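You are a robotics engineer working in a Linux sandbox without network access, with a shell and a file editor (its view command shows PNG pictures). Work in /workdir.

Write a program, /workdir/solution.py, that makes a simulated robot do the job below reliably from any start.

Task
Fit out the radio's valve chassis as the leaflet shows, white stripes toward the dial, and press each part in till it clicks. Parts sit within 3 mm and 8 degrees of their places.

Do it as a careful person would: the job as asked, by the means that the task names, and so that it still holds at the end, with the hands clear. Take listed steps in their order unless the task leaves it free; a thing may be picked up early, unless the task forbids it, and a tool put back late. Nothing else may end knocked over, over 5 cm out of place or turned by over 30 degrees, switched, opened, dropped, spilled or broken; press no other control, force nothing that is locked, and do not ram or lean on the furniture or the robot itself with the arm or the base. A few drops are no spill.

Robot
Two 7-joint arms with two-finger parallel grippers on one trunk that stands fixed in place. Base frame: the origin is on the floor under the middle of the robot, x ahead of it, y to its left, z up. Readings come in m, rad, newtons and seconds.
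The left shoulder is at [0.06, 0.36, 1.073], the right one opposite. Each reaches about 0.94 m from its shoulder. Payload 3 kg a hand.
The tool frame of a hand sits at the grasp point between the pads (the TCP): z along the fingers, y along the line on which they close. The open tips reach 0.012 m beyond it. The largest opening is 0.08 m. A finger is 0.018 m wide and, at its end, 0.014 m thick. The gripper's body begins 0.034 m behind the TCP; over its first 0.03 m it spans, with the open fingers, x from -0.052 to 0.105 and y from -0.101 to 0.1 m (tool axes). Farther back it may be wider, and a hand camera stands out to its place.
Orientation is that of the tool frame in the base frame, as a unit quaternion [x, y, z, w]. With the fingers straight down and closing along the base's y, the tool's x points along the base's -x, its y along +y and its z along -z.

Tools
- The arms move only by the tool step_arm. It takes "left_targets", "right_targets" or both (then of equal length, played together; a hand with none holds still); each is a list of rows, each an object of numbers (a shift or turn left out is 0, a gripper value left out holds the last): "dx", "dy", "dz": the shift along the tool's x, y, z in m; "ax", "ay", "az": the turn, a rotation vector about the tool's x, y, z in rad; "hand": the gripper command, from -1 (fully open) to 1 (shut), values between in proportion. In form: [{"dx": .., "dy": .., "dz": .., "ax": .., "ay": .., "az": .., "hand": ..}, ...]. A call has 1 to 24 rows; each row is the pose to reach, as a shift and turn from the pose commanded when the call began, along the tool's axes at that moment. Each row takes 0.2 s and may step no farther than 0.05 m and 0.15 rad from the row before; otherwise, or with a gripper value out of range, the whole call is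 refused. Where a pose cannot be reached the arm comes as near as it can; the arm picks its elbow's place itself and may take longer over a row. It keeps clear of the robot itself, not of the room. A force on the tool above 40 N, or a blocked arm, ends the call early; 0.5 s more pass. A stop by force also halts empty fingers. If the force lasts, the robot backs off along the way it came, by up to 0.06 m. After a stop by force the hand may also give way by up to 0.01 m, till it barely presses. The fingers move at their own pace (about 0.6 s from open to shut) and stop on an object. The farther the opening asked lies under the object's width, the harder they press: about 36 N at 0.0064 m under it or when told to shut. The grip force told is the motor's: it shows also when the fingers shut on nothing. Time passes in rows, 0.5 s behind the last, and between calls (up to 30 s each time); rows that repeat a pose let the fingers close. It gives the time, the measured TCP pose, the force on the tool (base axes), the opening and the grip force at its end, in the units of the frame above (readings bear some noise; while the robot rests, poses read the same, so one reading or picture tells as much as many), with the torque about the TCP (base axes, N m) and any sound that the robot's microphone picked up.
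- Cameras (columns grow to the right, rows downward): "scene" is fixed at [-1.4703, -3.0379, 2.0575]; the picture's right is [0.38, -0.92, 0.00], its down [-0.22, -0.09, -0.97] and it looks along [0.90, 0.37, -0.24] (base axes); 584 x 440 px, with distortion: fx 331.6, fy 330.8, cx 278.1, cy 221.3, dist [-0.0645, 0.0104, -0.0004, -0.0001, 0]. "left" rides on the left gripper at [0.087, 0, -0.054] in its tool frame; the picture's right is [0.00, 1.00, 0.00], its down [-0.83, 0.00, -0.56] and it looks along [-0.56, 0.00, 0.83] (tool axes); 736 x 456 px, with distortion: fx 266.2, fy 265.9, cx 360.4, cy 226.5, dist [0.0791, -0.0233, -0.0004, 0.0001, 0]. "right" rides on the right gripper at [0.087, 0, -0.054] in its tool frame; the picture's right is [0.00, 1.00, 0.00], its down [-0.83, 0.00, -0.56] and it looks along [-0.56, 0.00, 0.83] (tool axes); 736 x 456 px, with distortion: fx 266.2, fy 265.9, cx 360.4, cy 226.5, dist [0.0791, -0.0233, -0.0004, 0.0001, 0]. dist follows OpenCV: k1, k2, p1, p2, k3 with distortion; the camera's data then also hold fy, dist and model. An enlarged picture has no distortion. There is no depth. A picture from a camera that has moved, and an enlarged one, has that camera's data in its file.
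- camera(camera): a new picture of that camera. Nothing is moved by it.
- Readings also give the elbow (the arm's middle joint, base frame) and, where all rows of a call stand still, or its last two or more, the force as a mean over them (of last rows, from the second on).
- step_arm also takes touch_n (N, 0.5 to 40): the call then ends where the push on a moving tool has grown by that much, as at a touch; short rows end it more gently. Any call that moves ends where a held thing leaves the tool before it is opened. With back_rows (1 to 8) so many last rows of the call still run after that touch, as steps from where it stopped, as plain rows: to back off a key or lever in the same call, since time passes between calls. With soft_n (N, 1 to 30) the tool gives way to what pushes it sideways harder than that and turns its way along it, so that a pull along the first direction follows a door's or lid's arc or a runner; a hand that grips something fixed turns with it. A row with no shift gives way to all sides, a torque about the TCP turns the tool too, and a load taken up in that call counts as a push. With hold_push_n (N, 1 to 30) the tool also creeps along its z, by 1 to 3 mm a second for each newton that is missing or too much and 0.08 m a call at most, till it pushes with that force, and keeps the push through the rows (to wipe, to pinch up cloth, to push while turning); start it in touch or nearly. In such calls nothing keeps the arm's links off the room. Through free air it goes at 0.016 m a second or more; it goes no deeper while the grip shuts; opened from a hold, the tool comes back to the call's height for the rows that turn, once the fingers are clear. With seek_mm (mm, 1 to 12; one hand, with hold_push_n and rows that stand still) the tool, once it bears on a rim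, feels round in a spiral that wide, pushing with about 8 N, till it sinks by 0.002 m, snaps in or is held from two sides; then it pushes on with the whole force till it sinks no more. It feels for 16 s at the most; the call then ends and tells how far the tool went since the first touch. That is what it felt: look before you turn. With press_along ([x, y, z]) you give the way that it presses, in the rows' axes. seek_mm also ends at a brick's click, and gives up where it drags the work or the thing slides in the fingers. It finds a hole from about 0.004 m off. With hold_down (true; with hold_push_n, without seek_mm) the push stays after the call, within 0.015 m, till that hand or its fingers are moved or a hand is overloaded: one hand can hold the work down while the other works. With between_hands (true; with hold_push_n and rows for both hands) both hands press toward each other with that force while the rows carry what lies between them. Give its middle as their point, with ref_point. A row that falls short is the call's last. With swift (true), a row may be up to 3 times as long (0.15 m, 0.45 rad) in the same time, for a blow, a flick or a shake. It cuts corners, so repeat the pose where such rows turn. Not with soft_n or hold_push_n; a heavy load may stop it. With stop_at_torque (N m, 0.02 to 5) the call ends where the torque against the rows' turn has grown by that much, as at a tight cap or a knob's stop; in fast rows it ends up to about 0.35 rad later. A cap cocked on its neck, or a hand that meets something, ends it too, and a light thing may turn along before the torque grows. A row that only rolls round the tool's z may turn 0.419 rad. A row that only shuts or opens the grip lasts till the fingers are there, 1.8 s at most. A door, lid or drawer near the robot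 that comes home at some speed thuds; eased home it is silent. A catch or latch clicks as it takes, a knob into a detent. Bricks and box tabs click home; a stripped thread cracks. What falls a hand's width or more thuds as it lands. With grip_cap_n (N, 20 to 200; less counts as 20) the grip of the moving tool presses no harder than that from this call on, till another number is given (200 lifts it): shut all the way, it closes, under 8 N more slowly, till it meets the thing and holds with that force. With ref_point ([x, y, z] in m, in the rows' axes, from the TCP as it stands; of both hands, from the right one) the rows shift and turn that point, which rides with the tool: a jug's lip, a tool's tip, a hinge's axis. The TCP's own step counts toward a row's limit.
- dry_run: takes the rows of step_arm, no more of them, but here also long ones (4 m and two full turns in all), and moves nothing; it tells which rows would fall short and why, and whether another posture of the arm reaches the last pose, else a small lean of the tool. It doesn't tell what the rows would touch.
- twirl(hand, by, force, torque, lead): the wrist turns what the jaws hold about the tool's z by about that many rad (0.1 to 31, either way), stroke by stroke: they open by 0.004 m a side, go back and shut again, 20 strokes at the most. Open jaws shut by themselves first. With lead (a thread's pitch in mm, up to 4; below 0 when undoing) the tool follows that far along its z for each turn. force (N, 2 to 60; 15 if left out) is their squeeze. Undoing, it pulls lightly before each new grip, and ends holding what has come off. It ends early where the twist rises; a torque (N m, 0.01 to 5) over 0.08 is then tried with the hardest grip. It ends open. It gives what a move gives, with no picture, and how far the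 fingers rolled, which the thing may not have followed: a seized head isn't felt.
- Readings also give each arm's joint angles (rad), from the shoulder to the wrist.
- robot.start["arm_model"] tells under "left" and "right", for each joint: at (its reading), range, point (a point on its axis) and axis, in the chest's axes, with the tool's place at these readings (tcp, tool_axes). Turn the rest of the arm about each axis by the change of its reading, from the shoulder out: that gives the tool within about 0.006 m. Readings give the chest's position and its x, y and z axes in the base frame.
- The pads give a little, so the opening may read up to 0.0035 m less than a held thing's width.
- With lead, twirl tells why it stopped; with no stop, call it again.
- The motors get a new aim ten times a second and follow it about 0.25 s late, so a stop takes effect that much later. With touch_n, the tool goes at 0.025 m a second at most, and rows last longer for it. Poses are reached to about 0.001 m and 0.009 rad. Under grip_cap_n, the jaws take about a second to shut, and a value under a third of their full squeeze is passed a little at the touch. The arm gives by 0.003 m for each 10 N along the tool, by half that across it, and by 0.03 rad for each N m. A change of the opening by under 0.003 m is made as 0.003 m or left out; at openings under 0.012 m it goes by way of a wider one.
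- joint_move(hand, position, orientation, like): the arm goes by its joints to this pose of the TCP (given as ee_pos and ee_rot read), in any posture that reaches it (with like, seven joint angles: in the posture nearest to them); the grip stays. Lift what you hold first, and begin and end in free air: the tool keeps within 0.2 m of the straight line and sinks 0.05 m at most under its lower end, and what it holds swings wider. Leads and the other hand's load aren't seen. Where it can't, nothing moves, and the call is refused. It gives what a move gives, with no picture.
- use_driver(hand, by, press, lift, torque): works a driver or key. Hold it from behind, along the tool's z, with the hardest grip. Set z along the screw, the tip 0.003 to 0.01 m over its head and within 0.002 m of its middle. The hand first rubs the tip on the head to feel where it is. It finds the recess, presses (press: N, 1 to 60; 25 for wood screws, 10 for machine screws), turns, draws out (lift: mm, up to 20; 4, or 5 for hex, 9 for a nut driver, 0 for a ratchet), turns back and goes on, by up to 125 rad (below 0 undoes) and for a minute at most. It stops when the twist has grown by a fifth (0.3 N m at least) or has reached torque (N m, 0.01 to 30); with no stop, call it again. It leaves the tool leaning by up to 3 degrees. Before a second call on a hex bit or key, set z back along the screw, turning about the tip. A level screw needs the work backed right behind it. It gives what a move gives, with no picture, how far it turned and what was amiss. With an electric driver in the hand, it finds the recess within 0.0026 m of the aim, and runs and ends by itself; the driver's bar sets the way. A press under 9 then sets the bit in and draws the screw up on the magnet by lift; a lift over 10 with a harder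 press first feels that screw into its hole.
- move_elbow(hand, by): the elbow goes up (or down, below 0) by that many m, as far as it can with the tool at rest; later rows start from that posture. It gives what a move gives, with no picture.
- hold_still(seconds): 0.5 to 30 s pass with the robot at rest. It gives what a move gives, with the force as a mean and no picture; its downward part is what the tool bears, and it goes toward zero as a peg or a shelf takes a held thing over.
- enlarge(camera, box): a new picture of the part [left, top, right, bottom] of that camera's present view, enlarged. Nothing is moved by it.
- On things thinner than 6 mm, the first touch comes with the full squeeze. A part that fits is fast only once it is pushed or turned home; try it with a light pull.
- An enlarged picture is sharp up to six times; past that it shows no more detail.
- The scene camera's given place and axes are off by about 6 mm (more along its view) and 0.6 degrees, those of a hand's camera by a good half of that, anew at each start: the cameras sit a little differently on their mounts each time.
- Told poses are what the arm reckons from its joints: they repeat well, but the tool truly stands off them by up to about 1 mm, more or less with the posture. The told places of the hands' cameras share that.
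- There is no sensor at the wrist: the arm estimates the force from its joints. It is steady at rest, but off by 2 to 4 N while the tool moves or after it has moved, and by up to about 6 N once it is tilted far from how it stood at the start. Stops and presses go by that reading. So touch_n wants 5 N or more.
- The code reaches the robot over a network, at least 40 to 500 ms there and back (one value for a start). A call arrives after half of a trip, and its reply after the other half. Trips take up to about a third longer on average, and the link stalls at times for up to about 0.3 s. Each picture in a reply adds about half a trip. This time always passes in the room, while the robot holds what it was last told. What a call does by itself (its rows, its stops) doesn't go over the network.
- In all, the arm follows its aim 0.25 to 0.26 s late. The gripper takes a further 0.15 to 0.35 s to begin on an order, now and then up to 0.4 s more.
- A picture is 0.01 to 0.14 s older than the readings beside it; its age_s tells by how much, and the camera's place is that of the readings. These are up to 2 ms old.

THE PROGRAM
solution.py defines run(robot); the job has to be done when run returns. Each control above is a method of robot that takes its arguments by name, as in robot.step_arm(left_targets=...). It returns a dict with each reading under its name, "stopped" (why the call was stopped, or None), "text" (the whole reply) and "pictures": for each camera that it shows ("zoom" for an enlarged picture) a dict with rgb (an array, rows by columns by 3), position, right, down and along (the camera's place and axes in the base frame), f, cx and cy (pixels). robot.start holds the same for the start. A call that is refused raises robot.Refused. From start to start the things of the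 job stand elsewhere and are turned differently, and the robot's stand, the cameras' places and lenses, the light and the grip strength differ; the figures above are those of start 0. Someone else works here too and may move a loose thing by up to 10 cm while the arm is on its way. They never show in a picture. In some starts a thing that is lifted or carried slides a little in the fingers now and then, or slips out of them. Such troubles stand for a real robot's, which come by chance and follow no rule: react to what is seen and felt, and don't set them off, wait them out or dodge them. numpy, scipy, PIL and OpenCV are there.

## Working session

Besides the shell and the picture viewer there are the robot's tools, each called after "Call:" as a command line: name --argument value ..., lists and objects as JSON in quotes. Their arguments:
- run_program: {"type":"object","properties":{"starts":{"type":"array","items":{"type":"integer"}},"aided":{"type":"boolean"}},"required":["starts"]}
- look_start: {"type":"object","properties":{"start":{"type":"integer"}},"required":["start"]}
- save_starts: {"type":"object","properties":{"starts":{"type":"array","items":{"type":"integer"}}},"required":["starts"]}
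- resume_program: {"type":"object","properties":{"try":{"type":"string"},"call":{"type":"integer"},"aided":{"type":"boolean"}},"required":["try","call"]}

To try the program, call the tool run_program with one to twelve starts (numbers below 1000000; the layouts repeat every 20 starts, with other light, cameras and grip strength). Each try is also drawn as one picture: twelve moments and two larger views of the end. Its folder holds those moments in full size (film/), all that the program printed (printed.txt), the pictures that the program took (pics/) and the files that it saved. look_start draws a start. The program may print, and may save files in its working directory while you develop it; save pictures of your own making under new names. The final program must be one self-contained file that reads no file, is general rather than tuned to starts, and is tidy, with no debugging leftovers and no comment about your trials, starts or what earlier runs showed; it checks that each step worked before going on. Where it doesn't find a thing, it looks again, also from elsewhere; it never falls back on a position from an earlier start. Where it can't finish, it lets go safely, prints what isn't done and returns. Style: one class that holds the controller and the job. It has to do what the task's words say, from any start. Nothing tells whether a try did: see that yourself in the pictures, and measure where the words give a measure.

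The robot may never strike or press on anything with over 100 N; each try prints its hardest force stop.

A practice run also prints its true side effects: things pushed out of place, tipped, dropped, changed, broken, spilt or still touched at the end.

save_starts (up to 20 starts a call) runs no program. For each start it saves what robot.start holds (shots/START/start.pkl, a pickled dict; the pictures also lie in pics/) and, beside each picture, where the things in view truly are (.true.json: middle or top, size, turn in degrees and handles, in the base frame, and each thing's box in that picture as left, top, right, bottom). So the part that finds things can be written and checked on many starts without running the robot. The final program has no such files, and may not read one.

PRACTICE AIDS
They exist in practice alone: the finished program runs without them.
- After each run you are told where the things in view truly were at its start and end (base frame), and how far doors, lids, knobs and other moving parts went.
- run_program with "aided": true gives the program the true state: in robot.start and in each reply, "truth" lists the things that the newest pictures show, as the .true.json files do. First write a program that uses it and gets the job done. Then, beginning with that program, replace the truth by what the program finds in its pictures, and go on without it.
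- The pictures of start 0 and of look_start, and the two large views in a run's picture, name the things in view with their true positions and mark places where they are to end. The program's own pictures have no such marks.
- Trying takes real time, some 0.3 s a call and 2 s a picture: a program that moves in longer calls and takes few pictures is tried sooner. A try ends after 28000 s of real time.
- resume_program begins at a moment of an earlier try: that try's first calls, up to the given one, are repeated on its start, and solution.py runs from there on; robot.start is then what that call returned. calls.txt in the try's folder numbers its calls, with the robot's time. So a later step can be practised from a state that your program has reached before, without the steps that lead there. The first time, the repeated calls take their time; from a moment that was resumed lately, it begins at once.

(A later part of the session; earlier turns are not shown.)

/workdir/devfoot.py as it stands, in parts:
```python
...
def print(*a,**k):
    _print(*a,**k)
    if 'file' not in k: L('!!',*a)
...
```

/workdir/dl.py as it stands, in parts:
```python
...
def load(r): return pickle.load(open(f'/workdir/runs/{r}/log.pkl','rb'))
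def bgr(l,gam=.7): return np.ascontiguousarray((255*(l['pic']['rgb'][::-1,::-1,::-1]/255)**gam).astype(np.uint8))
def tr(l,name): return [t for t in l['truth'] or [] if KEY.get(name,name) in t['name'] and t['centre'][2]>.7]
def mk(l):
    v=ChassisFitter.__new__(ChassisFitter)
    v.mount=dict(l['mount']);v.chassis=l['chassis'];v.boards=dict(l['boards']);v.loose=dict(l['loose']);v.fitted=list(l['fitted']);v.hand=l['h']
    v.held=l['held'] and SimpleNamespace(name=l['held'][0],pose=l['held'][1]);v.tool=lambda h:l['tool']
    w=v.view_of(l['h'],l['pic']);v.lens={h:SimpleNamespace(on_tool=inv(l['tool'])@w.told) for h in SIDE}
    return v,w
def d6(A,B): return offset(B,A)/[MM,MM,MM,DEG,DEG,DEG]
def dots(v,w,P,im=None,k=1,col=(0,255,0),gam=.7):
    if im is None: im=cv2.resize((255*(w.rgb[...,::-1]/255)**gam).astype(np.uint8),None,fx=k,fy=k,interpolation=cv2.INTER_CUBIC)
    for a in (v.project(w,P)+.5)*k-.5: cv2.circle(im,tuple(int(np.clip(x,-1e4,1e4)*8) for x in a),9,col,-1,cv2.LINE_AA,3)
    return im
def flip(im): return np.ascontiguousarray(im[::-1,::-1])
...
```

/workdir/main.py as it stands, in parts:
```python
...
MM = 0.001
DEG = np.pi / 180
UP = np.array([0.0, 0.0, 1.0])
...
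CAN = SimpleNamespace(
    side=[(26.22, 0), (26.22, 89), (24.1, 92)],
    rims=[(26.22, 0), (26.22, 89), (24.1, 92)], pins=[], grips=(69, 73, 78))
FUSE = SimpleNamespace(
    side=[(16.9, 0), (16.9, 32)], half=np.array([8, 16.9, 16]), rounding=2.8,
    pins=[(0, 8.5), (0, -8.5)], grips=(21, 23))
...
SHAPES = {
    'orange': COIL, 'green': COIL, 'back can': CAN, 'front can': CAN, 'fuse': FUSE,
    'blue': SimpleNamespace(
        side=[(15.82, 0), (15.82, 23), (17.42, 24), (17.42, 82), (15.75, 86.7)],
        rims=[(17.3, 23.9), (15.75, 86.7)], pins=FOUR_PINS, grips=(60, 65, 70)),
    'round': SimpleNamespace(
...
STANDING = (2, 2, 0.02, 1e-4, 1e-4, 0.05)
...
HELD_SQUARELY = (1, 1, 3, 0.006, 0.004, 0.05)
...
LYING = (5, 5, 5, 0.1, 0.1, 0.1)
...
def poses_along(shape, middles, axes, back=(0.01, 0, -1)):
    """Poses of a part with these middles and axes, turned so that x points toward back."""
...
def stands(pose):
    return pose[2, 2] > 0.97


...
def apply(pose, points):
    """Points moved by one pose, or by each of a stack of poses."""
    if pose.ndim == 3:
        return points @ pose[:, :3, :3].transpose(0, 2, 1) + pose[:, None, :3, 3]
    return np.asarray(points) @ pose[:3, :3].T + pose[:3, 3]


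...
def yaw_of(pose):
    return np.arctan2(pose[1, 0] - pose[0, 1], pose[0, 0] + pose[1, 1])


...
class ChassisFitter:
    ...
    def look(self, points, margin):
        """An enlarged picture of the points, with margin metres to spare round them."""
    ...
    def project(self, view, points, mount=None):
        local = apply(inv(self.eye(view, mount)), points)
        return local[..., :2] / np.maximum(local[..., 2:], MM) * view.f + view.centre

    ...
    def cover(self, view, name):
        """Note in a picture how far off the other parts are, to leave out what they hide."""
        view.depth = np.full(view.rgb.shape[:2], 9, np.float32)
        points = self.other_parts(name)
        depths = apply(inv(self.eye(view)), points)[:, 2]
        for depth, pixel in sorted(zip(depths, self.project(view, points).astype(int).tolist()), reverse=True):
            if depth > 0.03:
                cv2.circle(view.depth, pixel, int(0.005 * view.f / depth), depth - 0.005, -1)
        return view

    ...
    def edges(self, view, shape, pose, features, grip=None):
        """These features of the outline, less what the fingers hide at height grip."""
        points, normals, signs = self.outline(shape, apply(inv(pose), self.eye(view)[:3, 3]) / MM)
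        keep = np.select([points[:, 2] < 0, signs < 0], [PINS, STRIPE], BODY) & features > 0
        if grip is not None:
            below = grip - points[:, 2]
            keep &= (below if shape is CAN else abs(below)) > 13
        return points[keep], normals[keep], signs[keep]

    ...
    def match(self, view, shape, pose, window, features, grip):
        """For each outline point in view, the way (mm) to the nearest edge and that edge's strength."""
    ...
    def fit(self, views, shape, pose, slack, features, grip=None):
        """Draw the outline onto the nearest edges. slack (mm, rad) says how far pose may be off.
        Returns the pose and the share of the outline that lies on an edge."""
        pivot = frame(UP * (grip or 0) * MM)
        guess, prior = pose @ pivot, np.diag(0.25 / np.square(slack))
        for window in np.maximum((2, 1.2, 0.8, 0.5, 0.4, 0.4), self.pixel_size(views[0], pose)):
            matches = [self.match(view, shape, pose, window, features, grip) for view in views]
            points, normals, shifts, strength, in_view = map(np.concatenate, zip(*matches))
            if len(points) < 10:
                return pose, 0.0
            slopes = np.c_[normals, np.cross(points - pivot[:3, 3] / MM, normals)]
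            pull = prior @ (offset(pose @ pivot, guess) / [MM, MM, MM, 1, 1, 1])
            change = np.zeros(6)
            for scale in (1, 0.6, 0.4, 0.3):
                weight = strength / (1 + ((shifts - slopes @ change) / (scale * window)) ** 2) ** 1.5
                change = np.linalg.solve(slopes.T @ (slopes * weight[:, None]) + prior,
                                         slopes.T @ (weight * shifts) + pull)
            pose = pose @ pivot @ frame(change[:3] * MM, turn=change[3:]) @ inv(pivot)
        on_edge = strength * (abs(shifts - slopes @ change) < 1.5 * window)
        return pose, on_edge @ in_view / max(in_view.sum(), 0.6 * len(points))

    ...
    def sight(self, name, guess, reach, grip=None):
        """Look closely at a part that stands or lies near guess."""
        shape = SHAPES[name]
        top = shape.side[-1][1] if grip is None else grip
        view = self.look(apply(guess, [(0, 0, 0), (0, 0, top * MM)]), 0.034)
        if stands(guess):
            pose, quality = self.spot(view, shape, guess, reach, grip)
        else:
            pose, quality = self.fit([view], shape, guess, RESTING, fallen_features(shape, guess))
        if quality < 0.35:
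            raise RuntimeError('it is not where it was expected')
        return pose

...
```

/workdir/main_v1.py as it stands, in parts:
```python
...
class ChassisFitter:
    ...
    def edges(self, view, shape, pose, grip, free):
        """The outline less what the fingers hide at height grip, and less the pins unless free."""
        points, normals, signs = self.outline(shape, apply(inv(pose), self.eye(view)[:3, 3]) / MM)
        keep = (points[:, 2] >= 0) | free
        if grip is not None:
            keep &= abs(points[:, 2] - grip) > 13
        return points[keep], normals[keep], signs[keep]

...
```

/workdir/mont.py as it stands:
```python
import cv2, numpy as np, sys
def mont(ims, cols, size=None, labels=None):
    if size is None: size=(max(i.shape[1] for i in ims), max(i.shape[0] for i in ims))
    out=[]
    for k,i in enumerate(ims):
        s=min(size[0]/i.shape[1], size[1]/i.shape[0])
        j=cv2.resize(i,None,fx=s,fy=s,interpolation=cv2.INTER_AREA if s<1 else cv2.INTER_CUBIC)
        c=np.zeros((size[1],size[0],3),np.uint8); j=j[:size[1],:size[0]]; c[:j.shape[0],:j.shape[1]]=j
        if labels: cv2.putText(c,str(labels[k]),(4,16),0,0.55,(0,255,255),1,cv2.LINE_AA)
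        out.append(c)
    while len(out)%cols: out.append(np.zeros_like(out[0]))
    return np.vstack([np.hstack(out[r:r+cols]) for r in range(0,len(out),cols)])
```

Call:
run_program --starts '[2,3,4,7]' --aided true

```text
start 2: the program ran to its end; ended at 913 s after 347 calls; force stops 0; side effects: radio green on the floor; picture: runs/018_start2/film.png
truly, at the start (base frame, m): valve chassis middle [0.795, 0.121, 0.79], turned -94.0 degrees; gold radio valve middle [0.686, 0.383, 0.805], turned -109.0 degrees; red radio valve middle [0.672, 0.514, 0.8], turned -64.0 degrees; grey radio valve middle [0.679, 0.449, 0.808], turned -74.0 degrees; tall clear radio valve middle [0.745, 0.522, 0.818], turned -54.0 degrees; round clear radio valve middle [0.751, 0.456, 0.806], turned -99.0 degrees; green coil middle [0.687, -0.285, 0.797], turned -63.0 degrees; orange coil middle [0.681, -0.153, 0.797], turned -108.0 degrees; blue capacitor middle [0.754, -0.15, 0.806], turned -73.0 degrees; white fuse plug middle [0.684, -0.219, 0.78], turned -88.0 degrees; screening can middle [0.829, -0.173, 0.798], turned -88.0 degrees; screening can middle [0.832, -0.253, 0.798], turned -88.0 degrees; valve board middle [0.751, 0.456, 0.756], turned -84.0 degrees; coil board middle [0.757, -0.216, 0.756], turned -88.0 degrees
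truly, at the end (base frame, m): valve chassis middle [0.795, 0.121, 0.79], turned -94.0 degrees; gold radio valve middle [0.764, 0.191, 0.837], turned -94.0 degrees; red radio valve middle [0.759, 0.123, 0.832], turned -93.0 degrees; grey radio valve middle [0.755, 0.055, 0.84], turned -94.0 degrees; tall clear radio valve middle [0.848, 0.186, 0.85], turned -94.0 degrees; round clear radio valve middle [0.843, 0.118, 0.838], turned -94.0 degrees; green coil middle [0.78, -0.685, 0.016], turned -154.0 degrees; orange coil middle [0.852, 0.253, 0.829], turned -94.0 degrees; blue capacitor middle [0.839, 0.05, 0.838], turned -93.0 degrees; white fuse plug middle [0.684, -0.219, 0.78], turned -88.0 degrees; screening can middle [0.852, 0.253, 0.831], turned -93.0 degrees; screening can middle [0.832, -0.253, 0.798], turned -88.0 degrees; valve board middle [0.751, 0.456, 0.756], turned -84.0 degrees; coil board middle [0.757, -0.216, 0.756], turned -88.0 degrees
green: it slipped out of the fingers
green: it is not found
fuse: no hand can get at it
green: it is not found
fuse: no hand can get at it
Not fitted: green, front can, fuse

start 3: the program ran to its end; ended at 1218 s after 477 calls; force stops 1, the hardest at 40 N; side effects: radio orange on the floor; picture: runs/018_start3/film.png
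truly, at the start (base frame, m): valve chassis middle [0.792, 0.111, 0.79], turned -95.0 degrees; gold radio valve middle [0.702, 0.379, 0.805], turned -123.0 degrees; red radio valve middle [0.72, 0.51, 0.8], turned -78.0 degrees; grey radio valve middle [0.711, 0.444, 0.808], turned -88.0 degrees; tall clear radio valve middle [0.792, 0.5, 0.818], turned -68.0 degrees; round clear radio valve middle [0.783, 0.434, 0.806], turned -113.0 degrees; green coil middle [0.654, -0.278, 0.797], turned -68.0 degrees; orange coil middle [0.661, -0.146, 0.797], turned -113.0 degrees; blue capacitor middle [0.734, -0.15, 0.806], turned -78.0 degrees; white fuse plug middle [0.657, -0.212, 0.78], turned -93.0 degrees; screening can middle [0.806, -0.18, 0.798], turned -93.0 degrees; screening can middle [0.802, -0.26, 0.798], turned -93.0 degrees; coil board middle [0.73, -0.216, 0.756], turned -93.0 degrees; valve board middle [0.783, 0.434, 0.756], turned -98.0 degrees
truly, at the end (base frame, m): valve chassis middle [0.792, 0.111, 0.79], turned -95.0 degrees; gold radio valve middle [0.762, 0.182, 0.837], turned -95.0 degrees; red radio valve middle [0.756, 0.114, 0.832], turned -95.0 degrees; grey radio valve middle [0.75, 0.046, 0.84], turned -95.0 degrees; tall clear radio valve middle [0.845, 0.175, 0.85], turned -95.0 degrees; round clear radio valve middle [0.84, 0.107, 0.838], turned -95.0 degrees; orange coil middle [0.258, -0.33, 0.016], turned 83.0 degrees; blue capacitor middle [0.834, 0.039, 0.838], turned -95.0 degrees; white fuse plug middle [0.649, -0.176, 0.789], turned 177.0 degrees; screening can middle [0.806, -0.18, 0.798], turned -93.0 degrees; screening can middle [0.767, 0.249, 0.831], turned -94.0 degrees; valve board middle [0.783, 0.434, 0.756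], turned -98.0 degrees; coil board middle [0.73, -0.216, 0.756], turned -93.0 degrees
truly, parts that move: book mailer front wall turns from 90 (shut) to 0 (open) degrees: 0 at the start, 0 to 0 on the way, 0 at the end
orange: it slipped out of the fingers
orange: it is not found
front can: the hand did not get there (stopped in row 2 (right hand): the force on the tool changed by as much as was asked; the commanded pose now lies on the row's line, as far along as the tool got)
fuse: it slipped out of the fingers
fuse: it is not found
orange: it is not found
fuse: it is not found
Not fitted: orange, back can, fuse

start 4: the program ran to its end; ended at 1683 s after 858 calls; force stops 0; side effects: none; picture: runs/018_start4/film.png
truly, at the start (base frame, m): valve chassis middle [0.766, 0.131, 0.79], turned -91.0 degrees; gold radio valve middle [0.705, 0.384, 0.805], turned -109.0 degrees; red radio valve middle [0.69, 0.515, 0.8], turned -64.0 degrees; grey radio valve middle [0.698, 0.45, 0.808], turned -74.0 degrees; tall clear radio valve middle [0.763, 0.523, 0.818], turned -54.0 degrees; round clear radio valve middle [0.77, 0.458, 0.806], turned -99.0 degrees; green coil middle [0.656, -0.264, 0.797], turned -71.0 degrees; orange coil middle [0.67, -0.132, 0.797], turned -116.0 degrees; blue capacitor middle [0.743, -0.14, 0.806], turned -81.0 degrees; white fuse plug middle [0.663, -0.198, 0.78], turned -96.0 degrees; screening can middle [0.813, -0.174, 0.798], turned -96.0 degrees; screening can middle [0.805, -0.254, 0.798], turned -96.0 degrees; coil board middle [0.736, -0.206, 0.756], turned -96.0 degrees; valve board middle [0.77, 0.458, 0.756], turned -84.0 degrees
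truly, at the end (base frame, m): valve chassis middle [0.766, 0.131, 0.79], turned -91.0 degrees; gold radio valve middle [0.731, 0.2, 0.837], turned -91.0 degrees; red radio valve middle [0.73, 0.132, 0.832], turned -91.0 degrees; grey radio valve middle [0.729, 0.064, 0.84], turned -91.0 degrees; tall clear radio valve middle [0.815, 0.198, 0.85], turned -91.0 degrees; round clear radio valve middle [0.814, 0.131, 0.838], turned -91.0 degrees; orange coil middle [0.817, 0.266, 0.829], turned -91.0 degrees; blue capacitor middle [0.813, 0.062, 0.838], turned -90.0 degrees; white fuse plug middle [0.613, 0.128, 0.748], turned 91.0 degrees; screening can middle [0.817, 0.266, 0.831], turned -91.0 degrees; screening can middle [0.733, 0.268, 0.831], turned -95.0 degrees; valve board middle [0.77, 0.458, 0.756], turned -84.0 degrees; coil board middle [0.736, -0.206, 0.756], turned -96.0 degrees
truly, parts that move: book mailer front wall turns from 90 (shut) to 0 (open) degrees: 0 at the start, 0 to 0 on the way, 0 at the end
orange: it slipped out of the fingers
back can: it is not where it was expected
back can: it is not where it was expected
back can: it is not where it was expected
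back can: it is not where it was expected
back can: it is not where it was expected
back can: it is not where it was expected
back can: it is not where it was expected
back can: it is not where it was expected
back can: it is not where it was expected
front can: it slipped out of the fingers
fuse: it slipped out of the fingers
fuse: the hand did not get there (out of reach)
fuse: it is not found
fuse: it is not found
Not fitted: fuse

start 7: the program ran to its end; ended at 1451 s after 624 calls; force stops 0; side effects: none; picture: runs/018_start7/film.png
truly, at the start (base frame, m): valve chassis middle [0.77, 0.11, 0.79], turned -90.0 degrees; gold radio valve middle [0.667, 0.381, 0.805], turned -121.0 degrees; red radio valve middle [0.681, 0.512, 0.8], turned -76.0 degrees; grey radio valve middle [0.674, 0.446, 0.808], turned -86.0 degrees; tall clear radio valve middle [0.753, 0.504, 0.818], turned -66.0 degrees; round clear radio valve middle [0.746, 0.438, 0.806], turned -111.0 degrees; green coil middle [0.677, -0.286, 0.797], turned -63.0 degrees; orange coil middle [0.672, -0.154, 0.797], turned -108.0 degrees; blue capacitor middle [0.745, -0.151, 0.806], turned -73.0 degrees; white fuse plug middle [0.674, -0.22, 0.78], turned -88.0 degrees; screening can middle [0.82, -0.175, 0.798], turned -88.0 degrees; screening can middle [0.823, -0.255, 0.798], turned -88.0 degrees; valve board middle [0.746, 0.438, 0.756], turned -96.0 degrees
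truly, at the end (base frame, m): valve chassis middle [0.77, 0.11, 0.79], turned -90.0 degrees; gold radio valve middle [0.734, 0.178, 0.837], turned -90.0 degrees; red radio valve middle [0.734, 0.11, 0.832], turned -90.0 degrees; grey radio valve middle [0.735, 0.042, 0.84], turned -89.0 degrees; tall clear radio valve middle [0.818, 0.179, 0.85], turned -90.0 degrees; round clear radio valve middle [0.818, 0.111, 0.838], turned -89.0 degrees; green coil middle [0.733, 0.246, 0.829], turned -89.0 degrees; orange coil middle [0.817, 0.247, 0.829], turned -90.0 degrees; blue capacitor middle [0.819, 0.043, 0.838], turned -89.0 degrees; white fuse plug middle [0.735, -0.026, 0.812], turned 90.0 degrees; screening can middle [0.817, 0.247, 0.831], turned -89.0 degrees; screening can middle [0.733, 0.246, 0.831], turned -90.0 degrees; valve board middle [0.746, 0.438, 0.756], turned -96.0 degrees; coil board middle [0.747, -0.217, 0.756], turned -88.0 degrees
green: it slipped out of the fingers
front can: it slipped out of the fingers
fuse: it slipped out of the fingers
All parts are fitted.
```

```bash
cd /workdir; for s in 3 4 7; do echo == $s; awk '/^fuse/{p=1} /^grey/{p=0} p' runs/018_start$s/dev.txt | cut -c1-170; done
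```

```text
== 3
fuse left seat h21 y0 t45 m13 cpu 0 t 599.6
  spot#66  [-1.4  0.7  0.1] q0.78 err[ 0.6  0.4 -0. ] yaw-1 tilt0
  spot#67  [ 0.3 -0.4  0.1] q0.96 err[ 0.9 -0.  -0. ] yaw-1 tilt0
  DROPPED fuse
!! fuse: it slipped out of the fingers
  chassis [-0.4  0.   0.1  0. ]
board coils [731.8 -217.5 752.0 y-4.0] # 69
  SEARCH fuse False [661.3 -215.8 772.0 y-3.8] axis [ 0. -0. 10.] err[ 12.3 -39.8 -16. ] yaw89 tilt90 # 90 cpu 154
!! fuse: it is not found
== 4
fuse left seat h23 y0 t30 m16 cpu 0 t 932.6
  spot#153  [-1.3 -1.7 -0.1] q0.84 err[-0.4  0.4 -0. ] yaw-0 tilt0
  spot#154  [-0.3  0.2 -0. ] q0.84 err[-0.8  0.6 -0. ] yaw-0 tilt0
  DROPPED fuse
!! fuse: it slipped out of the fingers
  chassis [ 0.1 -0.1  0.1 -0.1]
board coils [736.6 -203.7 752.0 y-6.0] # 156
  SEARCH fuse True [722.6 -220.4 780.9 y-42.6] axis [ 7.3 -6.8 -0.1] err[-12.3  11.    0.9] yaw0 tilt90 # 162 cpu 45
fuse right bed h21 y-180 t90 m7 cpu 2 t 1003.0
  push 5 gap 0.6 [1.5, -1.3, 0.3]
  chassis [-0.1  0.  -0.1  0. ]
board coils [736.6 -203.7 752.0 y-6.0] # 166
  SEARCH fuse True [621.1 131.1 744.0 y178.8] axis [-9.8 -0.   1.9] err[16.   1.1 -5.5] yaw-1 tilt90 # 172 cpu 42
fuse left pocket h23 y0 t40 m2 cpu 1 t 1097.3
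!! fuse: the hand did not get there (out of reach)
  push 6 gap 1.1 [0.2, -0.5, 1.5]
  chassis [ 0.3 -0.1 -0.1  0. ]
board coils [736.6 -203.7 752.0 y-6.0] # 176
  SEARCH fuse False [619.6 128.5 745.2 y-178.7] axis [-9.9 -0.   1.7] err[14.5  0.5 -4.2] yaw0 tilt90 # 200 cpu 120
!! fuse: it is not found
== 7
fuse right seat h23 y0 t15 m16 cpu 0 t 931.5
  spot#95  [-2.4 -1.3  0. ] q0.75 err[ 0.3  0.4 -0. ] yaw0 tilt0
  spot#96  [-0.3 -0.2 -0. ] q0.91 err[-0.   0.2 -0. ] yaw-0 tilt0
  DROPPED fuse
!! fuse: it slipped out of the fingers
  chassis [ 0.  -0.2  0.  -0. ]
board coils [749.6 -215.7 752.0 y2.0] # 98
  SEARCH fuse True [748.8 -295.4 780.7 y96.9] axis [-1.2  9.9 -0.1] err[  1.8 -15.3   0.8] yaw179 tilt90 # 119 cpu 160
fuse right pocket h21 y0 t40 m3 cpu 1 t 1137.4
  held#122 [ 0.1  0.2 -0.2 -0.  -0.  -0. ] q0.88 err[ 0.   1.5 -0.1] yaw180 tilt1 w 0.0333
  spot#122 pocket [ 0.1 -1.9 -0. ] q0.82 
  push 6 gap -0.1 [-2.6, 1.1, 2.7]
  spot#123  [ 2.6  0.1 -5.7] q0.94 err[ 0.2 -1.3  0. ] yaw174 tilt0
  chassis [-0.2 -0.1 -0.  -0. ]
board coils [749.6 -215.7 752.0 y2.0] # 125
  SEARCH fuse True [672.5 -153.9 773.4 y-75.1] axis [ 0. -0. 10.] err[-0.5  0.1  1.4] yaw180 tilt0 # 131 cpu 19
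fuse left seat h23 y0 t30 m18 cpu 0 t 1230.5
  spot#132  [-0.1  0.3  0.2] q0.82 err[-0.2  0.3  1.4] yaw-180 tilt0
  spot#133  [ 1.9  0.6 -0.1] q0.85 err[ 0.8 -1.4  1.4] yaw-180 tilt0
  held#134 [-0.4  0.4 -1.3  0.   0.   0. ] q0.89 err[1.  0.1 0. ] yaw180 tilt0 w 0.0339
  chassis [ 0.3  0.1  0.3 -0. ]
  push 6 gap 9.9 [1.2, -0.1, -0.7]
   > heard: snap t 1282.5
  push 22 gap -0.4 [0.2, 0.5, 1.0]
  spot#135  [ 0.4 -0.3  0.1] q0.70 err[0.4 0.2 0.3] yaw-180 tilt0
```

```bash
cd /workdir && awk '/^back can/{p=1} /^front can/{p=0} p' runs/018_start4/dev.txt | cut -c1-170 | head -40; echo; grep -h SEARCH runs/018_start*/dev.txt | cut -c1-170
```

```text
back can right pocket h69 y-50 t20 m16 cpu 1 t 225.7
  spot#33  [-1.  -2.6 -0. ] q0.63 err[ 0.1 -0.1 -0. ] yaw0 tilt0
  spot#34  [ 0.3  0.5 -0. ] q0.82 err[ 0.4  0.4 -0. ] yaw0 tilt0
  held#35 [ 0.3 -0.2  0.  -0.   0.   0. ] q0.84 err[-0.4  0.6 -0.4] yaw0 tilt0 w 0.0532
  spot#35 pocket [-0.7 -1.2  0. ] q0.58 
  push 6 gap 0.2 [2.3, -0.6, -0.3]
  spot#36  [-0.8  0.1  0. ] q0.70 err[-0.8  0.8 -0. ] yaw0 tilt0
back can left seat h69 y0 t10 m17 cpu 0 t 270.0
  spot#37  [ 0.2 -0.1  0. ] q0.80 err[-0.6  0.6 -0. ] yaw0 tilt0
  spot#38  [0.1 0.  0. ] q0.76 err[-0.5  0.7 -0. ] yaw0 tilt0
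  held#39 [-0.4  0.2 -0.2 -0.1  0.  -0. ] q0.81 err[-0.6  0.6 -0.6] yaw1 tilt0 w 0.0536
  chassis [-0.6  0.2  0.   0. ]
  held#40 [ 0.3  0.1 -0.2  0.  -0.  -0. ] q0.75 err[-0.4 -0.1  0.7] yaw0 tilt0 w 0.0536
  chassis [ 0.1  0.   0.1 -0.2]
  push 6 gap 0.9 [-1.1, 1.2, 0.3]
   > heard: snap t 316.8
  push 22 gap -0.5 [-3.3, 1.8, 0.9]
  spot#41  [ 0.1 -0.2 -0. ] q0.32 err[-0.4  0.6  0.1] yaw-0 tilt0
!! back can: it is not where it was expected
  chassis [ 0.3  0.3 -0.3  0.1]
board valves [771.4 457.4 752.0 y6.0] # 43
  SEARCH back can True [816.6 266.7 784.7 y-1.2] axis [ 0. -0. 10.] err[-0.4  0.7 -0.3] yaw-0 tilt0 # 49 cpu 18
back can left seat h69 y0 t10 m17 cpu 0 t 348.3
  spot#50  [ 0.1 -0.   0. ] q0.75 err[-0.3  0.7 -0.3] yaw-0 tilt0
  spot#51  [-0. -0.  0.] q0.31 err[-0.4  0.7 -0.3] yaw-0 tilt0
!! back can: it is not where it was expected
  chassis [ 0.  -0.  -0.2  0. ]
board valves [771.4 457.4 752.0 y6.0] # 53
  SEARCH back can True [816.2 267.1 784.4 y-1.2] axis [ 0. -0. 10.] err[-0.8  1.1 -0.6] yaw-0 tilt0 # 59 cpu 19
back can left seat h69 y0 t10 m17 cpu 0 t 387.4
  spot#60  [ 0.7 -0.3  0. ] q0.74 err[-0.1  0.7 -0.6] yaw-0 tilt0
  spot#61  [-0.2 -0.   0. ] q0.31 err[-0.3  0.7 -0.6] yaw-0 tilt0
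!! back can: it is not where it was expected
  chassis [-0.1  0.2 -0.1 -0. ]
board valves [771.4 457.4 752.0 y6.0] # 63
  SEARCH back can True [816.3 267.0 784.8 y-1.2] axis [ 0. -0. 10.] err[-0.7  1.  -0.2] yaw-0 tilt0 # 69 cpu 19
back can left seat h69 y0 t10 m17 cpu 0 t 426.1
  spot#70  [ 0.4 -0.2  0. ] q0.75 err[-0.3  0.8 -0.2] yaw-0 tilt0
  spot#71  [-0.2 -0.1  0. ] q0.31 err[-0.6  0.7 -0.2] yaw-0 tilt0
!! back can: it is not where it was expected

  SEARCH green False [679.1 -272.7 772.0 y27.5] axis [ 0.  0. 10.] err[-100.9  412.3  764. ] yaw91 tilt92 # 35 cpu 209
  SEARCH green False [679.1 -272.7 772.0 y27.5] axis [ 0.  0. 10.] err[-100.9  412.3  764. ] yaw91 tilt92 # 88 cpu 218
  SEARCH orange False [673.7 -146.0 772.0 y-23.2] axis [ 0. -0. 10.] err[415.7 184.  758. ] yaw164 tilt92 # 31 cpu 204
  SEARCH front can True [796.6 -289.7 752.4 y-4.0] axis [ 0. -0. 10.] err[-0.4  0.3  0.4] yaw-1 tilt0 # 44 cpu 59
  SEARCH fuse False [661.3 -215.8 772.0 y-3.8] axis [ 0. -0. 10.] err[ 12.3 -39.8 -16. ] yaw89 tilt90 # 90 cpu 154
  SEARCH orange False [673.7 -146.0 772.0 y-23.2] axis [ 0. -0. 10.] err[415.7 184.  758. ] yaw164 tilt92 # 122 cpu 203
  SEARCH fuse False [661.3 -215.8 772.0 y-3.8] axis [ 0. -0. 10.] err[ 12.3 -39.8 -16. ] yaw89 tilt90 # 139 cpu 130
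  SEARCH orange True [671.2 -131.7 772.1 y-33.0] axis [ 0.  0. 10.] err[0.2 0.3 0.1] yaw2 tilt0 # 23 cpu 32
  SEARCH back can True [816.6 266.7 784.7 y-1.2] axis [ 0. -0. 10.] err[-0.4  0.7 -0.3] yaw-0 tilt0 # 49 cpu 18
  SEARCH back can True [816.2 267.1 784.4 y-1.2] axis [ 0. -0. 10.] err[-0.8  1.1 -0.6] yaw-0 tilt0 # 59 cpu 19
  SEARCH back can True [816.3 267.0 784.8 y-1.2] axis [ 0. -0. 10.] err[-0.7  1.  -0.2] yaw-0 tilt0 # 69 cpu 19
  SEARCH back can True [816.7 266.9 784.8 y-1.2] axis [ 0. -0. 10.] err[-0.3  0.9 -0.2] yaw-0 tilt0 # 79 cpu 18
  SEARCH back can True [816.4 267.1 784.8 y-1.2] axis [ 0. -0. 10.] err[-0.6  1.1 -0.2] yaw-0 tilt0 # 89 cpu 19
  SEARCH back can True [816.4 266.9 784.7 y-1.2] axis [ 0. -0. 10.] err[-0.6  0.9 -0.3] yaw-0 tilt0 # 99 cpu 20
  SEARCH back can True [816.5 267.0 784.7 y-1.2] axis [ 0. -0. 10.] err[-0.5  1.  -0.3] yaw-0 tilt0 # 109 cpu 18
  SEARCH back can True [816.5 267.0 784.9 y-1.2] axis [ 0. -0. 10.] err[-0.5  1.  -0.1] yaw-0 tilt0 # 119 cpu 20
  SEARCH front can True [813.6 -248.0 752.6 y-6.0] axis [ 0. -0. 10.] err[-0.4 -0.   0.6] yaw4 tilt0 # 131 cpu 20
  SEARCH fuse True [722.6 -220.4 780.9 y-42.6] axis [ 7.3 -6.8 -0.1] err[-12.3  11.    0.9] yaw0 tilt90 # 162 cpu 45
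  SEARCH fuse True [621.1 131.1 744.0 y178.8] axis [-9.8 -0.   1.9] err[16.   1.1 -5.5] yaw-1 tilt90 # 172 cpu 42
  SEARCH fuse False [619.6 128.5 745.2 y-178.7] axis [-9.9 -0.   1.7] err[14.5  0.5 -4.2] yaw0 tilt90 # 200 cpu 120
  SEARCH back can True [816.1 266.9 785.4 y-1.2] axis [ 0. -0. 10.] err[-0.9  0.9  0.4] yaw-0 tilt0 # 222 cpu 18
  SEARCH fuse False [619.6 128.5 745.2 y-178.7] axis [-9.9 -0.   1.7] err[14.5  0.5 -4.2] yaw0 tilt90 # 256 cpu 131
  SEARCH green True [821.3 -408.1 757.6 y130.7] axis [-6.6  7.5 -0.2] err[ 11.  -12.1   1.4] yaw-1 tilt92 # 23 cpu 54
  SEARCH green True [636.9 107.1 757.1 y-179.9] axis [-10.   -0.   -0.2] err[16.4  1.   0.9] yaw-3 tilt92 # 33 cpu 21
  SEARCH green True [671.9 -153.0 772.3 y-135.0] axis [ 0.  0. 10.] err[-0.1  1.   0.3] yaw-3 tilt0 # 49 cpu 35
  SEARCH front can True [834.6 -271.1 752.9 y2.0] axis [ 0.  0. 10.] err[-0.4  0.9  0.9] yaw0 tilt0 # 72 cpu 21
  SEARCH fuse True [748.8 -295.4 780.7 y96.9] axis [-1.2  9.9 -0.1] err[  1.8 -15.3   0.8] yaw179 tilt90 # 119 cpu 160
  SEARCH fuse True [672.5 -153.9 773.4 y-75.1] axis [ 0. -0. 10.] err[-0.5  0.1  1.4] yaw180 tilt0 # 131 cpu 19
```

```bash
cd /workdir && cat > t14.py <<'E'
from dl import *
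ims=[]
for r,i,n in (('018_start4',41,'back can'),('018_start4',51,'back can'),('017_start25',29,'back can'),('017_start11',53,'front can')):
    L=load(r);l=L[i];v,w=mk(l);sh=CAN
    T=v.loose[n]
    T,q=v.fit([w],sh,T,STANDING,7,69)
    P,N,S,st,iv=v.match(w,sh,T,.5,7,69)
    good=st*(abs(S)<.75)>.5
    print(q,len(P),iv.sum(),good.sum())
    im=dots(v,w,apply(T,P[good]*MM),gam=.7);im=dots(v,w,apply(T,P[~good]*MM),im,col=(0,0,255));ims.append(flip(im))
cv2.imwrite('v/a.png',mont(ims,2))
E
python t14.py
```

```text
0.3110793359795204 124 124 33
0.31449084140183625 124 124 34
0.2672484690208871 123 123 31
0.5475412866093287 124 124 74
```

View /workdir/v/a.png

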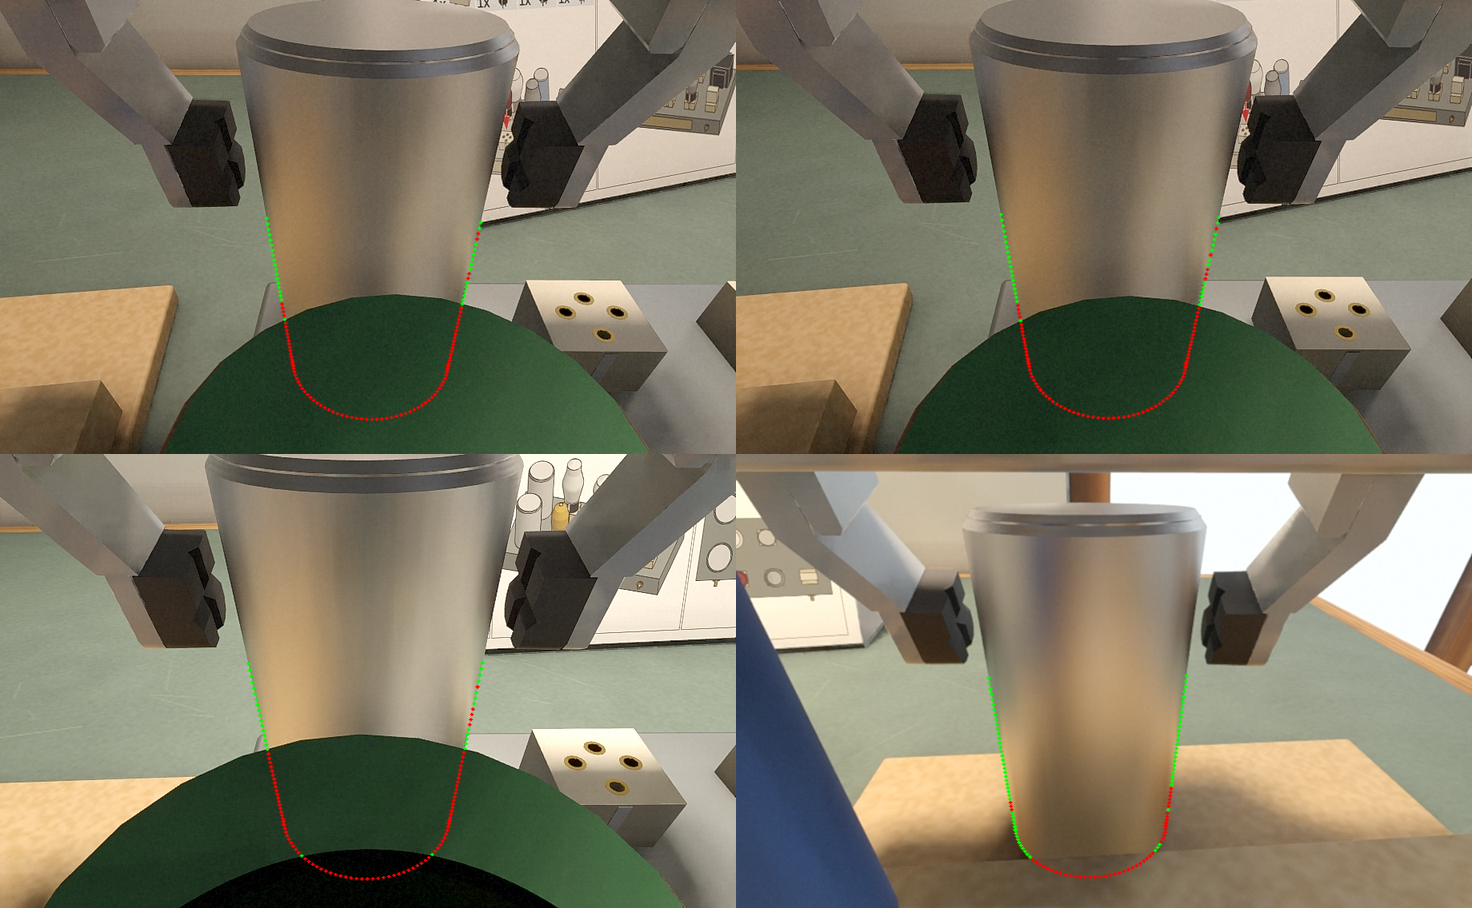

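```bash
cd /workdir && python - <<'E'
s=open('main.py').read()
s=s.replace("""            below = grip - points[:, 2]
            keep &= (below if shape is CAN else abs(below)) > 13
""","""            keep &= abs(points[:, 2] - grip) > 13
""")
s=s.replace("max(in_view.sum(), 0.6 * len(points))","max(in_view.sum(), 0.6 * len(points) if grip is None else 60)")
s=s.replace("""            if depth > 0.03:
                cv2.circle""","""            if depth > 0.01:
                cv2.circle""")
s=s.replace("""        view = self.look(apply(guess, [(0, 0, 0), (0, 0, top * MM)]), 0.034)
""","""        view = self.cover(self.look(apply(guess, [(0, 0, 0), (0, 0, top * MM)]), 0.034), name)
""")
open('main.py','w').write(s)
E
cat > t17.py <<'E'
# replay all standing 'sight' pictures
from dl import *
from multiprocessing import Pool
import re
def one(r):
    out=[];LL=load(r);txt=open(f'runs/{r}/dev.txt').read()
    for i,l in enumerate(LL):
        if not l['tag'].startswith('sight'): continue
        v,w=mk(l);n=l['tag'][6:];G=v.loose[n]
        if not stands(G): continue
        h=(inv(G)@l['tool'])[2,3]/MM;grip=h if norm((inv(G)@l['tool'])[:2,3])<.01 else None
        v.look=lambda *a:w;qs=[];f=v.spot
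        def spot(*a):
            x=f(*a);qs.append(x);return x
        v.spot=spot
        try: v.sight(n,G,14 if grip is None else 5,grip)
        except RuntimeError: pass
        T,q=qs[0];ts=tr(l,n)
        if not ts: continue
        t=min(ts,key=lambda t:norm(np.array(t['centre'][:2])-T[:2,3]))
        out.append((r,i,n,grip is not None,q,(T[:2,3]-t['centre'][:2])*1000,(yaw_of(T)/DEG-t['yaw']-90+180)%360-180))
    return out
if __name__=='__main__':
    R=sorted(p.split('/')[1] for p in glob.glob('runs/01[478]_*/log.pkl'))
    O=sum(Pool(2).map(one,R),[])
    print(len(O),np.quantile([o[4] for o in O],[0,.01,.05,.5])*100)
    for o in O:
        if norm(o[5])>3 or o[4]<.55 or (abs(o[6])>3 and 'can' not in o[2]): print(*o[:4],'%.2f'%o[4],o[5],'%.0f'%o[6])
E
OMP_NUM_THREADS=1 python t15.py | grep 'rms\|can'; OMP_NUM_THREADS=1 python t17.py
cat > t14.py <<'E'
from dl import *
ims=[]
for r,ii in (('018_start3',(70,71,72)),('018_start4',(170,171,172,173,177,178))):
    L=load(r)
    for i in ii: ims.append(bgr(L[i]));print(r,i,L[i]['tag'],[(t['centre'],t['yaw'],t['tilt']) for t in tr(L[i],'fuse')])
cv2.imwrite('v/a.png',mont(ims,3,(552,342)))
E
python t14.py
```

```text
284 rms [0.9 0.8 0.9] time 0.2516980465029327
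014_start16 29 back can True 0.63 [ 0.1 -0.4 -4.1] [ 0.4  0.1 -3.4 -0.  -0.   0. ] 0.2
014_start18 21 back can True 0.68 [-1.8  0.9  2.4] [-2.2  1.3  2.5  0.   0.  -0. ] -0.9
017_start11 35 back can True 0.86 [-0.3 -0.4 -0.3] [  0.7  -0.1 -25.6  -0.1  -0.2   0. ] 0.3
017_start25 21 back can True 0.77 [-0.7  0.4  1.3] [-0.8  0.6  2.   0.1  0.  -0. ] -4.5
017_start25 22 back can True 0.61 [-0.3 -0.3 -8.5] [-2.4  2.1 -0.4  2.9  3.3  0. ] 0.3
763 [ 4.9 34.5 55.6 84.8]
014_start11 62 fuse True 0.37 [-0.4 -0.5] -0
014_start11 64 fuse True 0.39 [ 0.6 -1.2] -0
014_start15 33 front can True 0.39 [0.9 1. ] 1
014_start15 56 fuse True 0.36 [0.7 0.4] -0
014_start15 58 fuse True 0.30 [2.5 0.7] 0
014_start16 67 fuse True 0.35 [0.1 0.1] 0
014_start16 69 fuse True 0.25 [ 0.3 -0.4] -1
014_start17 36 front can True 0.05 [ -8.2 -74.4] 0
014_start17 79 fuse True 0.39 [-0.7  2.3] -0
014_start17 82 fuse True 0.36 [-2.3  2.8] 3
014_start18 31 front can True 0.39 [ 0.6 -1.8] 0
014_start18 53 fuse True 0.37 [-0.4  0.7] -0
014_start18 55 fuse True 0.30 [-0.   0.3] -1
014_start19 50 tall True 0.65 [-3.  -1.5] 3
014_start19 52 fuse True 0.37 [ 0.1 -1.1] 0
014_start19 54 fuse True 0.30 [-0.1 -1.1] 0
014_start5 50 fuse True 0.42 [ 1.3 -0. ] 1
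014_start5 52 fuse True 0.37 [1.9 0.6] 0
014_start6 19 back can False 0.79 [-3.2 -2. ] 1
014_start6 20 back can True 0.90 [-4.  -1.9] 1
017_start11 34 back can True 0.54 [-0.6 -0. ] -8
017_start11 53 front can True 0.41 [-0.1  0.4] -5
017_start11 75 fuse True 0.37 [-1.5 -0. ] -0
017_start11 78 fuse True 0.38 [-0.2 -0. ] -0
017_start16 54 fuse True 0.37 [0.1 0.3] 0
017_start16 58 fuse True 0.35 [1.1 0.2] -0
017_start17 55 fuse True 0.38 [-0.4  1.1] -0
017_start17 57 fuse True 0.41 [-0.7  0.3] 1
017_start25 52 fuse True 0.37 [-2.1 -0.5] 0
017_start25 55 fuse True 0.33 [-1.2  0.6] 10
017_start34 54 fuse True 0.40 [-0.3 -0.5] 0
017_start34 56 fuse True 0.40 [-0.2  0.1] -0
017_start6 49 fuse True 0.34 [-0.6 -0.1] 0
017_start6 51 fuse True 0.34 [ 1.1 -0.6] -0
018_start4 133 front can True 0.53 [-0.5  0.5] 4
018_start4 154 fuse True 0.36 [-0.8  0.6] -0
018_start7 74 front can True 0.53 [-0.3  0.8] 0
018_start7 96 fuse True 0.43 [-0.   0.2] -0
018_start7 123 fuse False 0.93 [ 0.2 -0.3] -180
018_start7 132 fuse False 0.82 [-0.2  0.3] -180
018_start7 133 fuse True 0.40 [ 0.8 -1.4] -180
018_start7 135 fuse True 0.35 [ 1.9 -0.1] -180
018_start3 70 overview fuse [([0.649, -0.176, 0.789], 177.0, 90)]
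018_start3 71 overview fuse [([0.649, -0.176, 0.789], 177.0, 90)]
018_start3 72 overview fuse [([0.649, -0.176, 0.789], 177.0, 90)]
018_start4 170 overview fuse [([0.613, 0.13, 0.748], 90.0, 90)]
018_start4 171 overview fuse [([0.613, 0.13, 0.748], 90.0, 90)]
018_start4 172 overview fuse [([0.613, 0.13, 0.748], 90.0, 90)]
018_start4 173 sight fuse [([0.613, 0.13, 0.748], 90.0, 90)]
018_start4 177 overview fuse [([0.613, 0.128, 0.748], 91.0, 90)]
018_start4 178 overview fuse [([0.613, 0.128, 0.748], 91.0, 90)]
```

View /workdir/v/a.png

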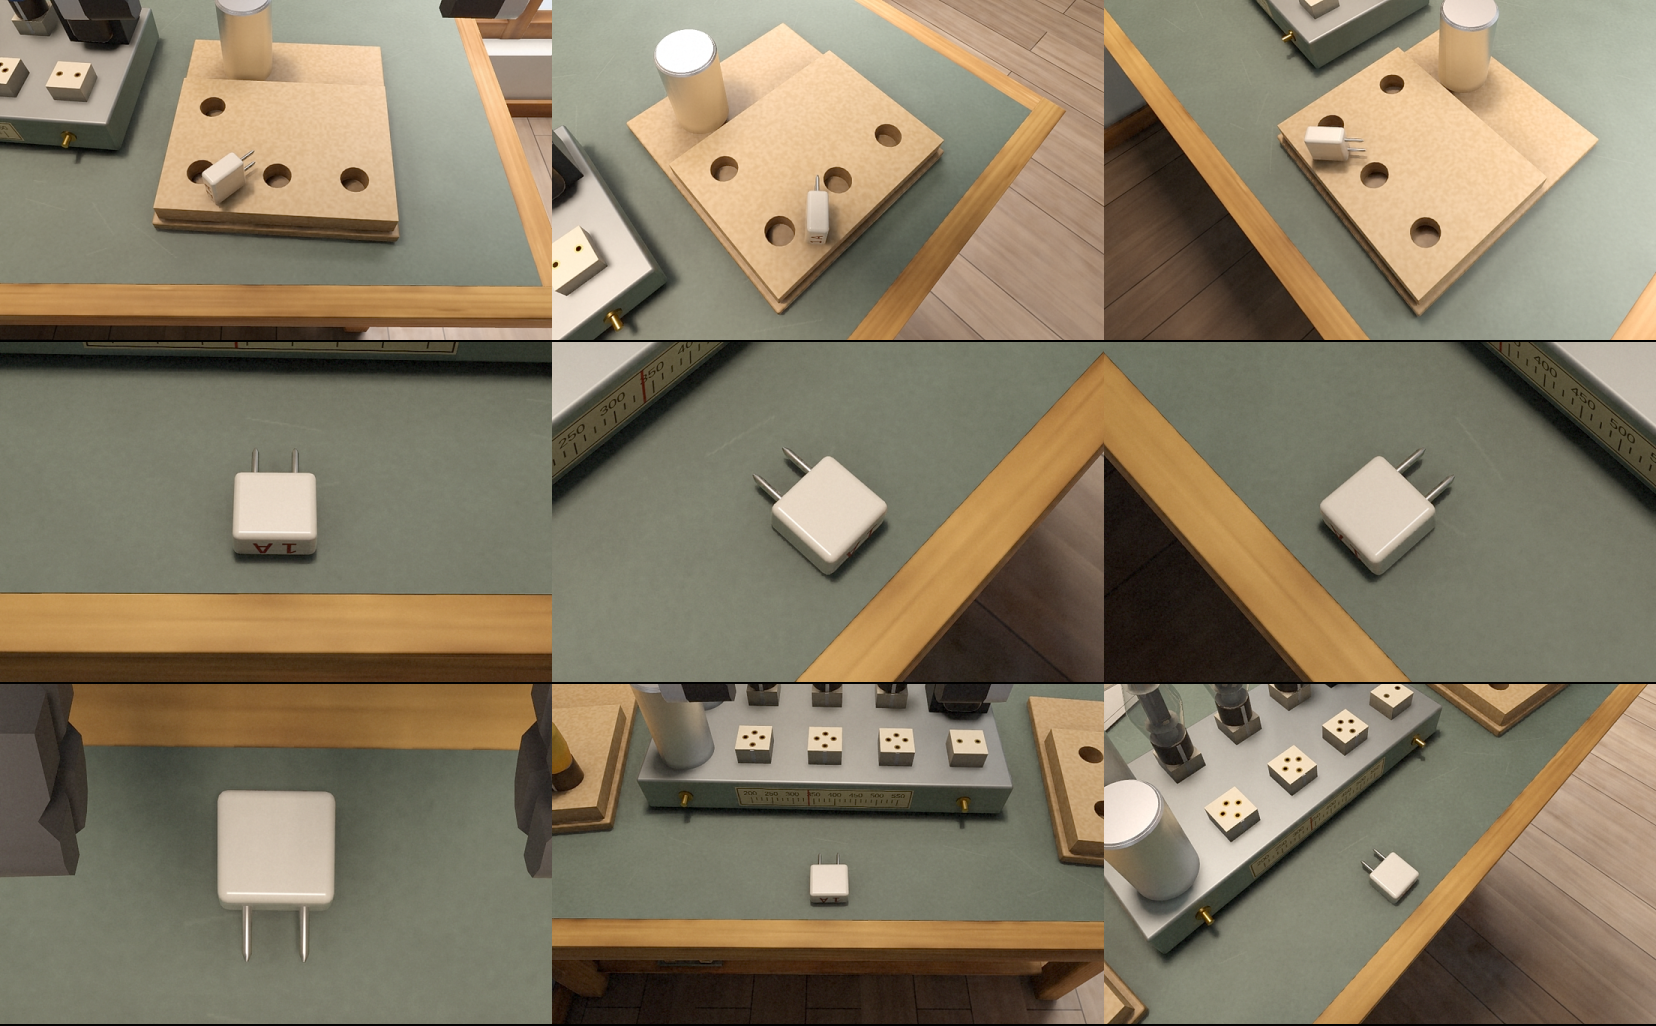

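```bash
cd /workdir && python - <<'E'
s=open('main.py').read()
s=s.replace("""        return pose, on_edge @ in_view / max(in_view.sum(), 0.6 * len(points) if grip is None else 60)
""","""        enough = 0.6 * len(points) if grip is None else min(0.6 * len(points), 60)
        return pose, on_edge @ in_view / max(in_view.sum(), enough)
""")
open('main.py','w').write(s)
E
cat > t14.py <<'E'
from dl import *
ims=[]
for r,i in (('017_start25',22),('014_start16',29)):
    L=load(r);l=L[i];v,w=mk(l);n=v.held.name;sh=SHAPES[n]
    j=i
    while not L[j-1]['tag'].startswith('sight'): j-=1
    T=l['tool']@L[j]['held'][1]
    T,q=v.fit([w],sh,T,HELD_SQUARELY,7,69)
    P,N,S,st,iv=v.match(w,sh,T,.5,7,69)
    good=st*(abs(S)<.75)>.5
    print(q,len(P),iv.sum(),good.sum(),(iv&(P[:,2]>70)).sum())
    im=dots(v,w,apply(T,P[good]*MM),gam=1);im=dots(v,w,apply(T,P[~good]*MM),im,col=(0,0,255));ims.append(flip(im))
L=load('018_start4');vs=[mk(L[i]) for i in (170,171,172)];v=vs[0][0];W=[w for _,w in vs]
T=poses_along(FUSE,np.array([[.605,.130,.748]]),np.array([-1.,0,0]),-UP)[0]
for T0 in (T,L[173]['loose']['fuse']):
  T1,q=v.fit(W,FUSE,T0,LYING,7);print(q,d6(T1,T))
  row=[]
  for w in W:
    P,N,S,st,iv=v.match(w,FUSE,T1,.5,7,None);good=st*(abs(S)<.75)>.5
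    im=dots(v,w,apply(T1,P[good]*MM),gam=1,k=2);im=dots(v,w,apply(T1,P[~good]*MM),im,k=2,col=(0,0,255))
    c=(v.project(w,apply(T1,[0,0,.008]))*2).astype(int);row.append(flip(im[max(c[1]-228,0):c[1]+228,c[0]-245:c[0]+245]))
  ims2=row
cv2.imwrite('v/a.png',np.vstack([mont(ims,2,(735,456)),mont(ims2,3,(490,456))]))
E
python t14.py
```

```text
0.8056306151627268 288 125 112 0
0.7606675384231226 290 128 123 4
0.8497314727422282 [ 0.3 -0.8 -0.3  0.3 -1.7  0. ]
0.7673656966093391 [ 1.4 -1.1 -0.4 -0.3 -4.1 -1.6]
```

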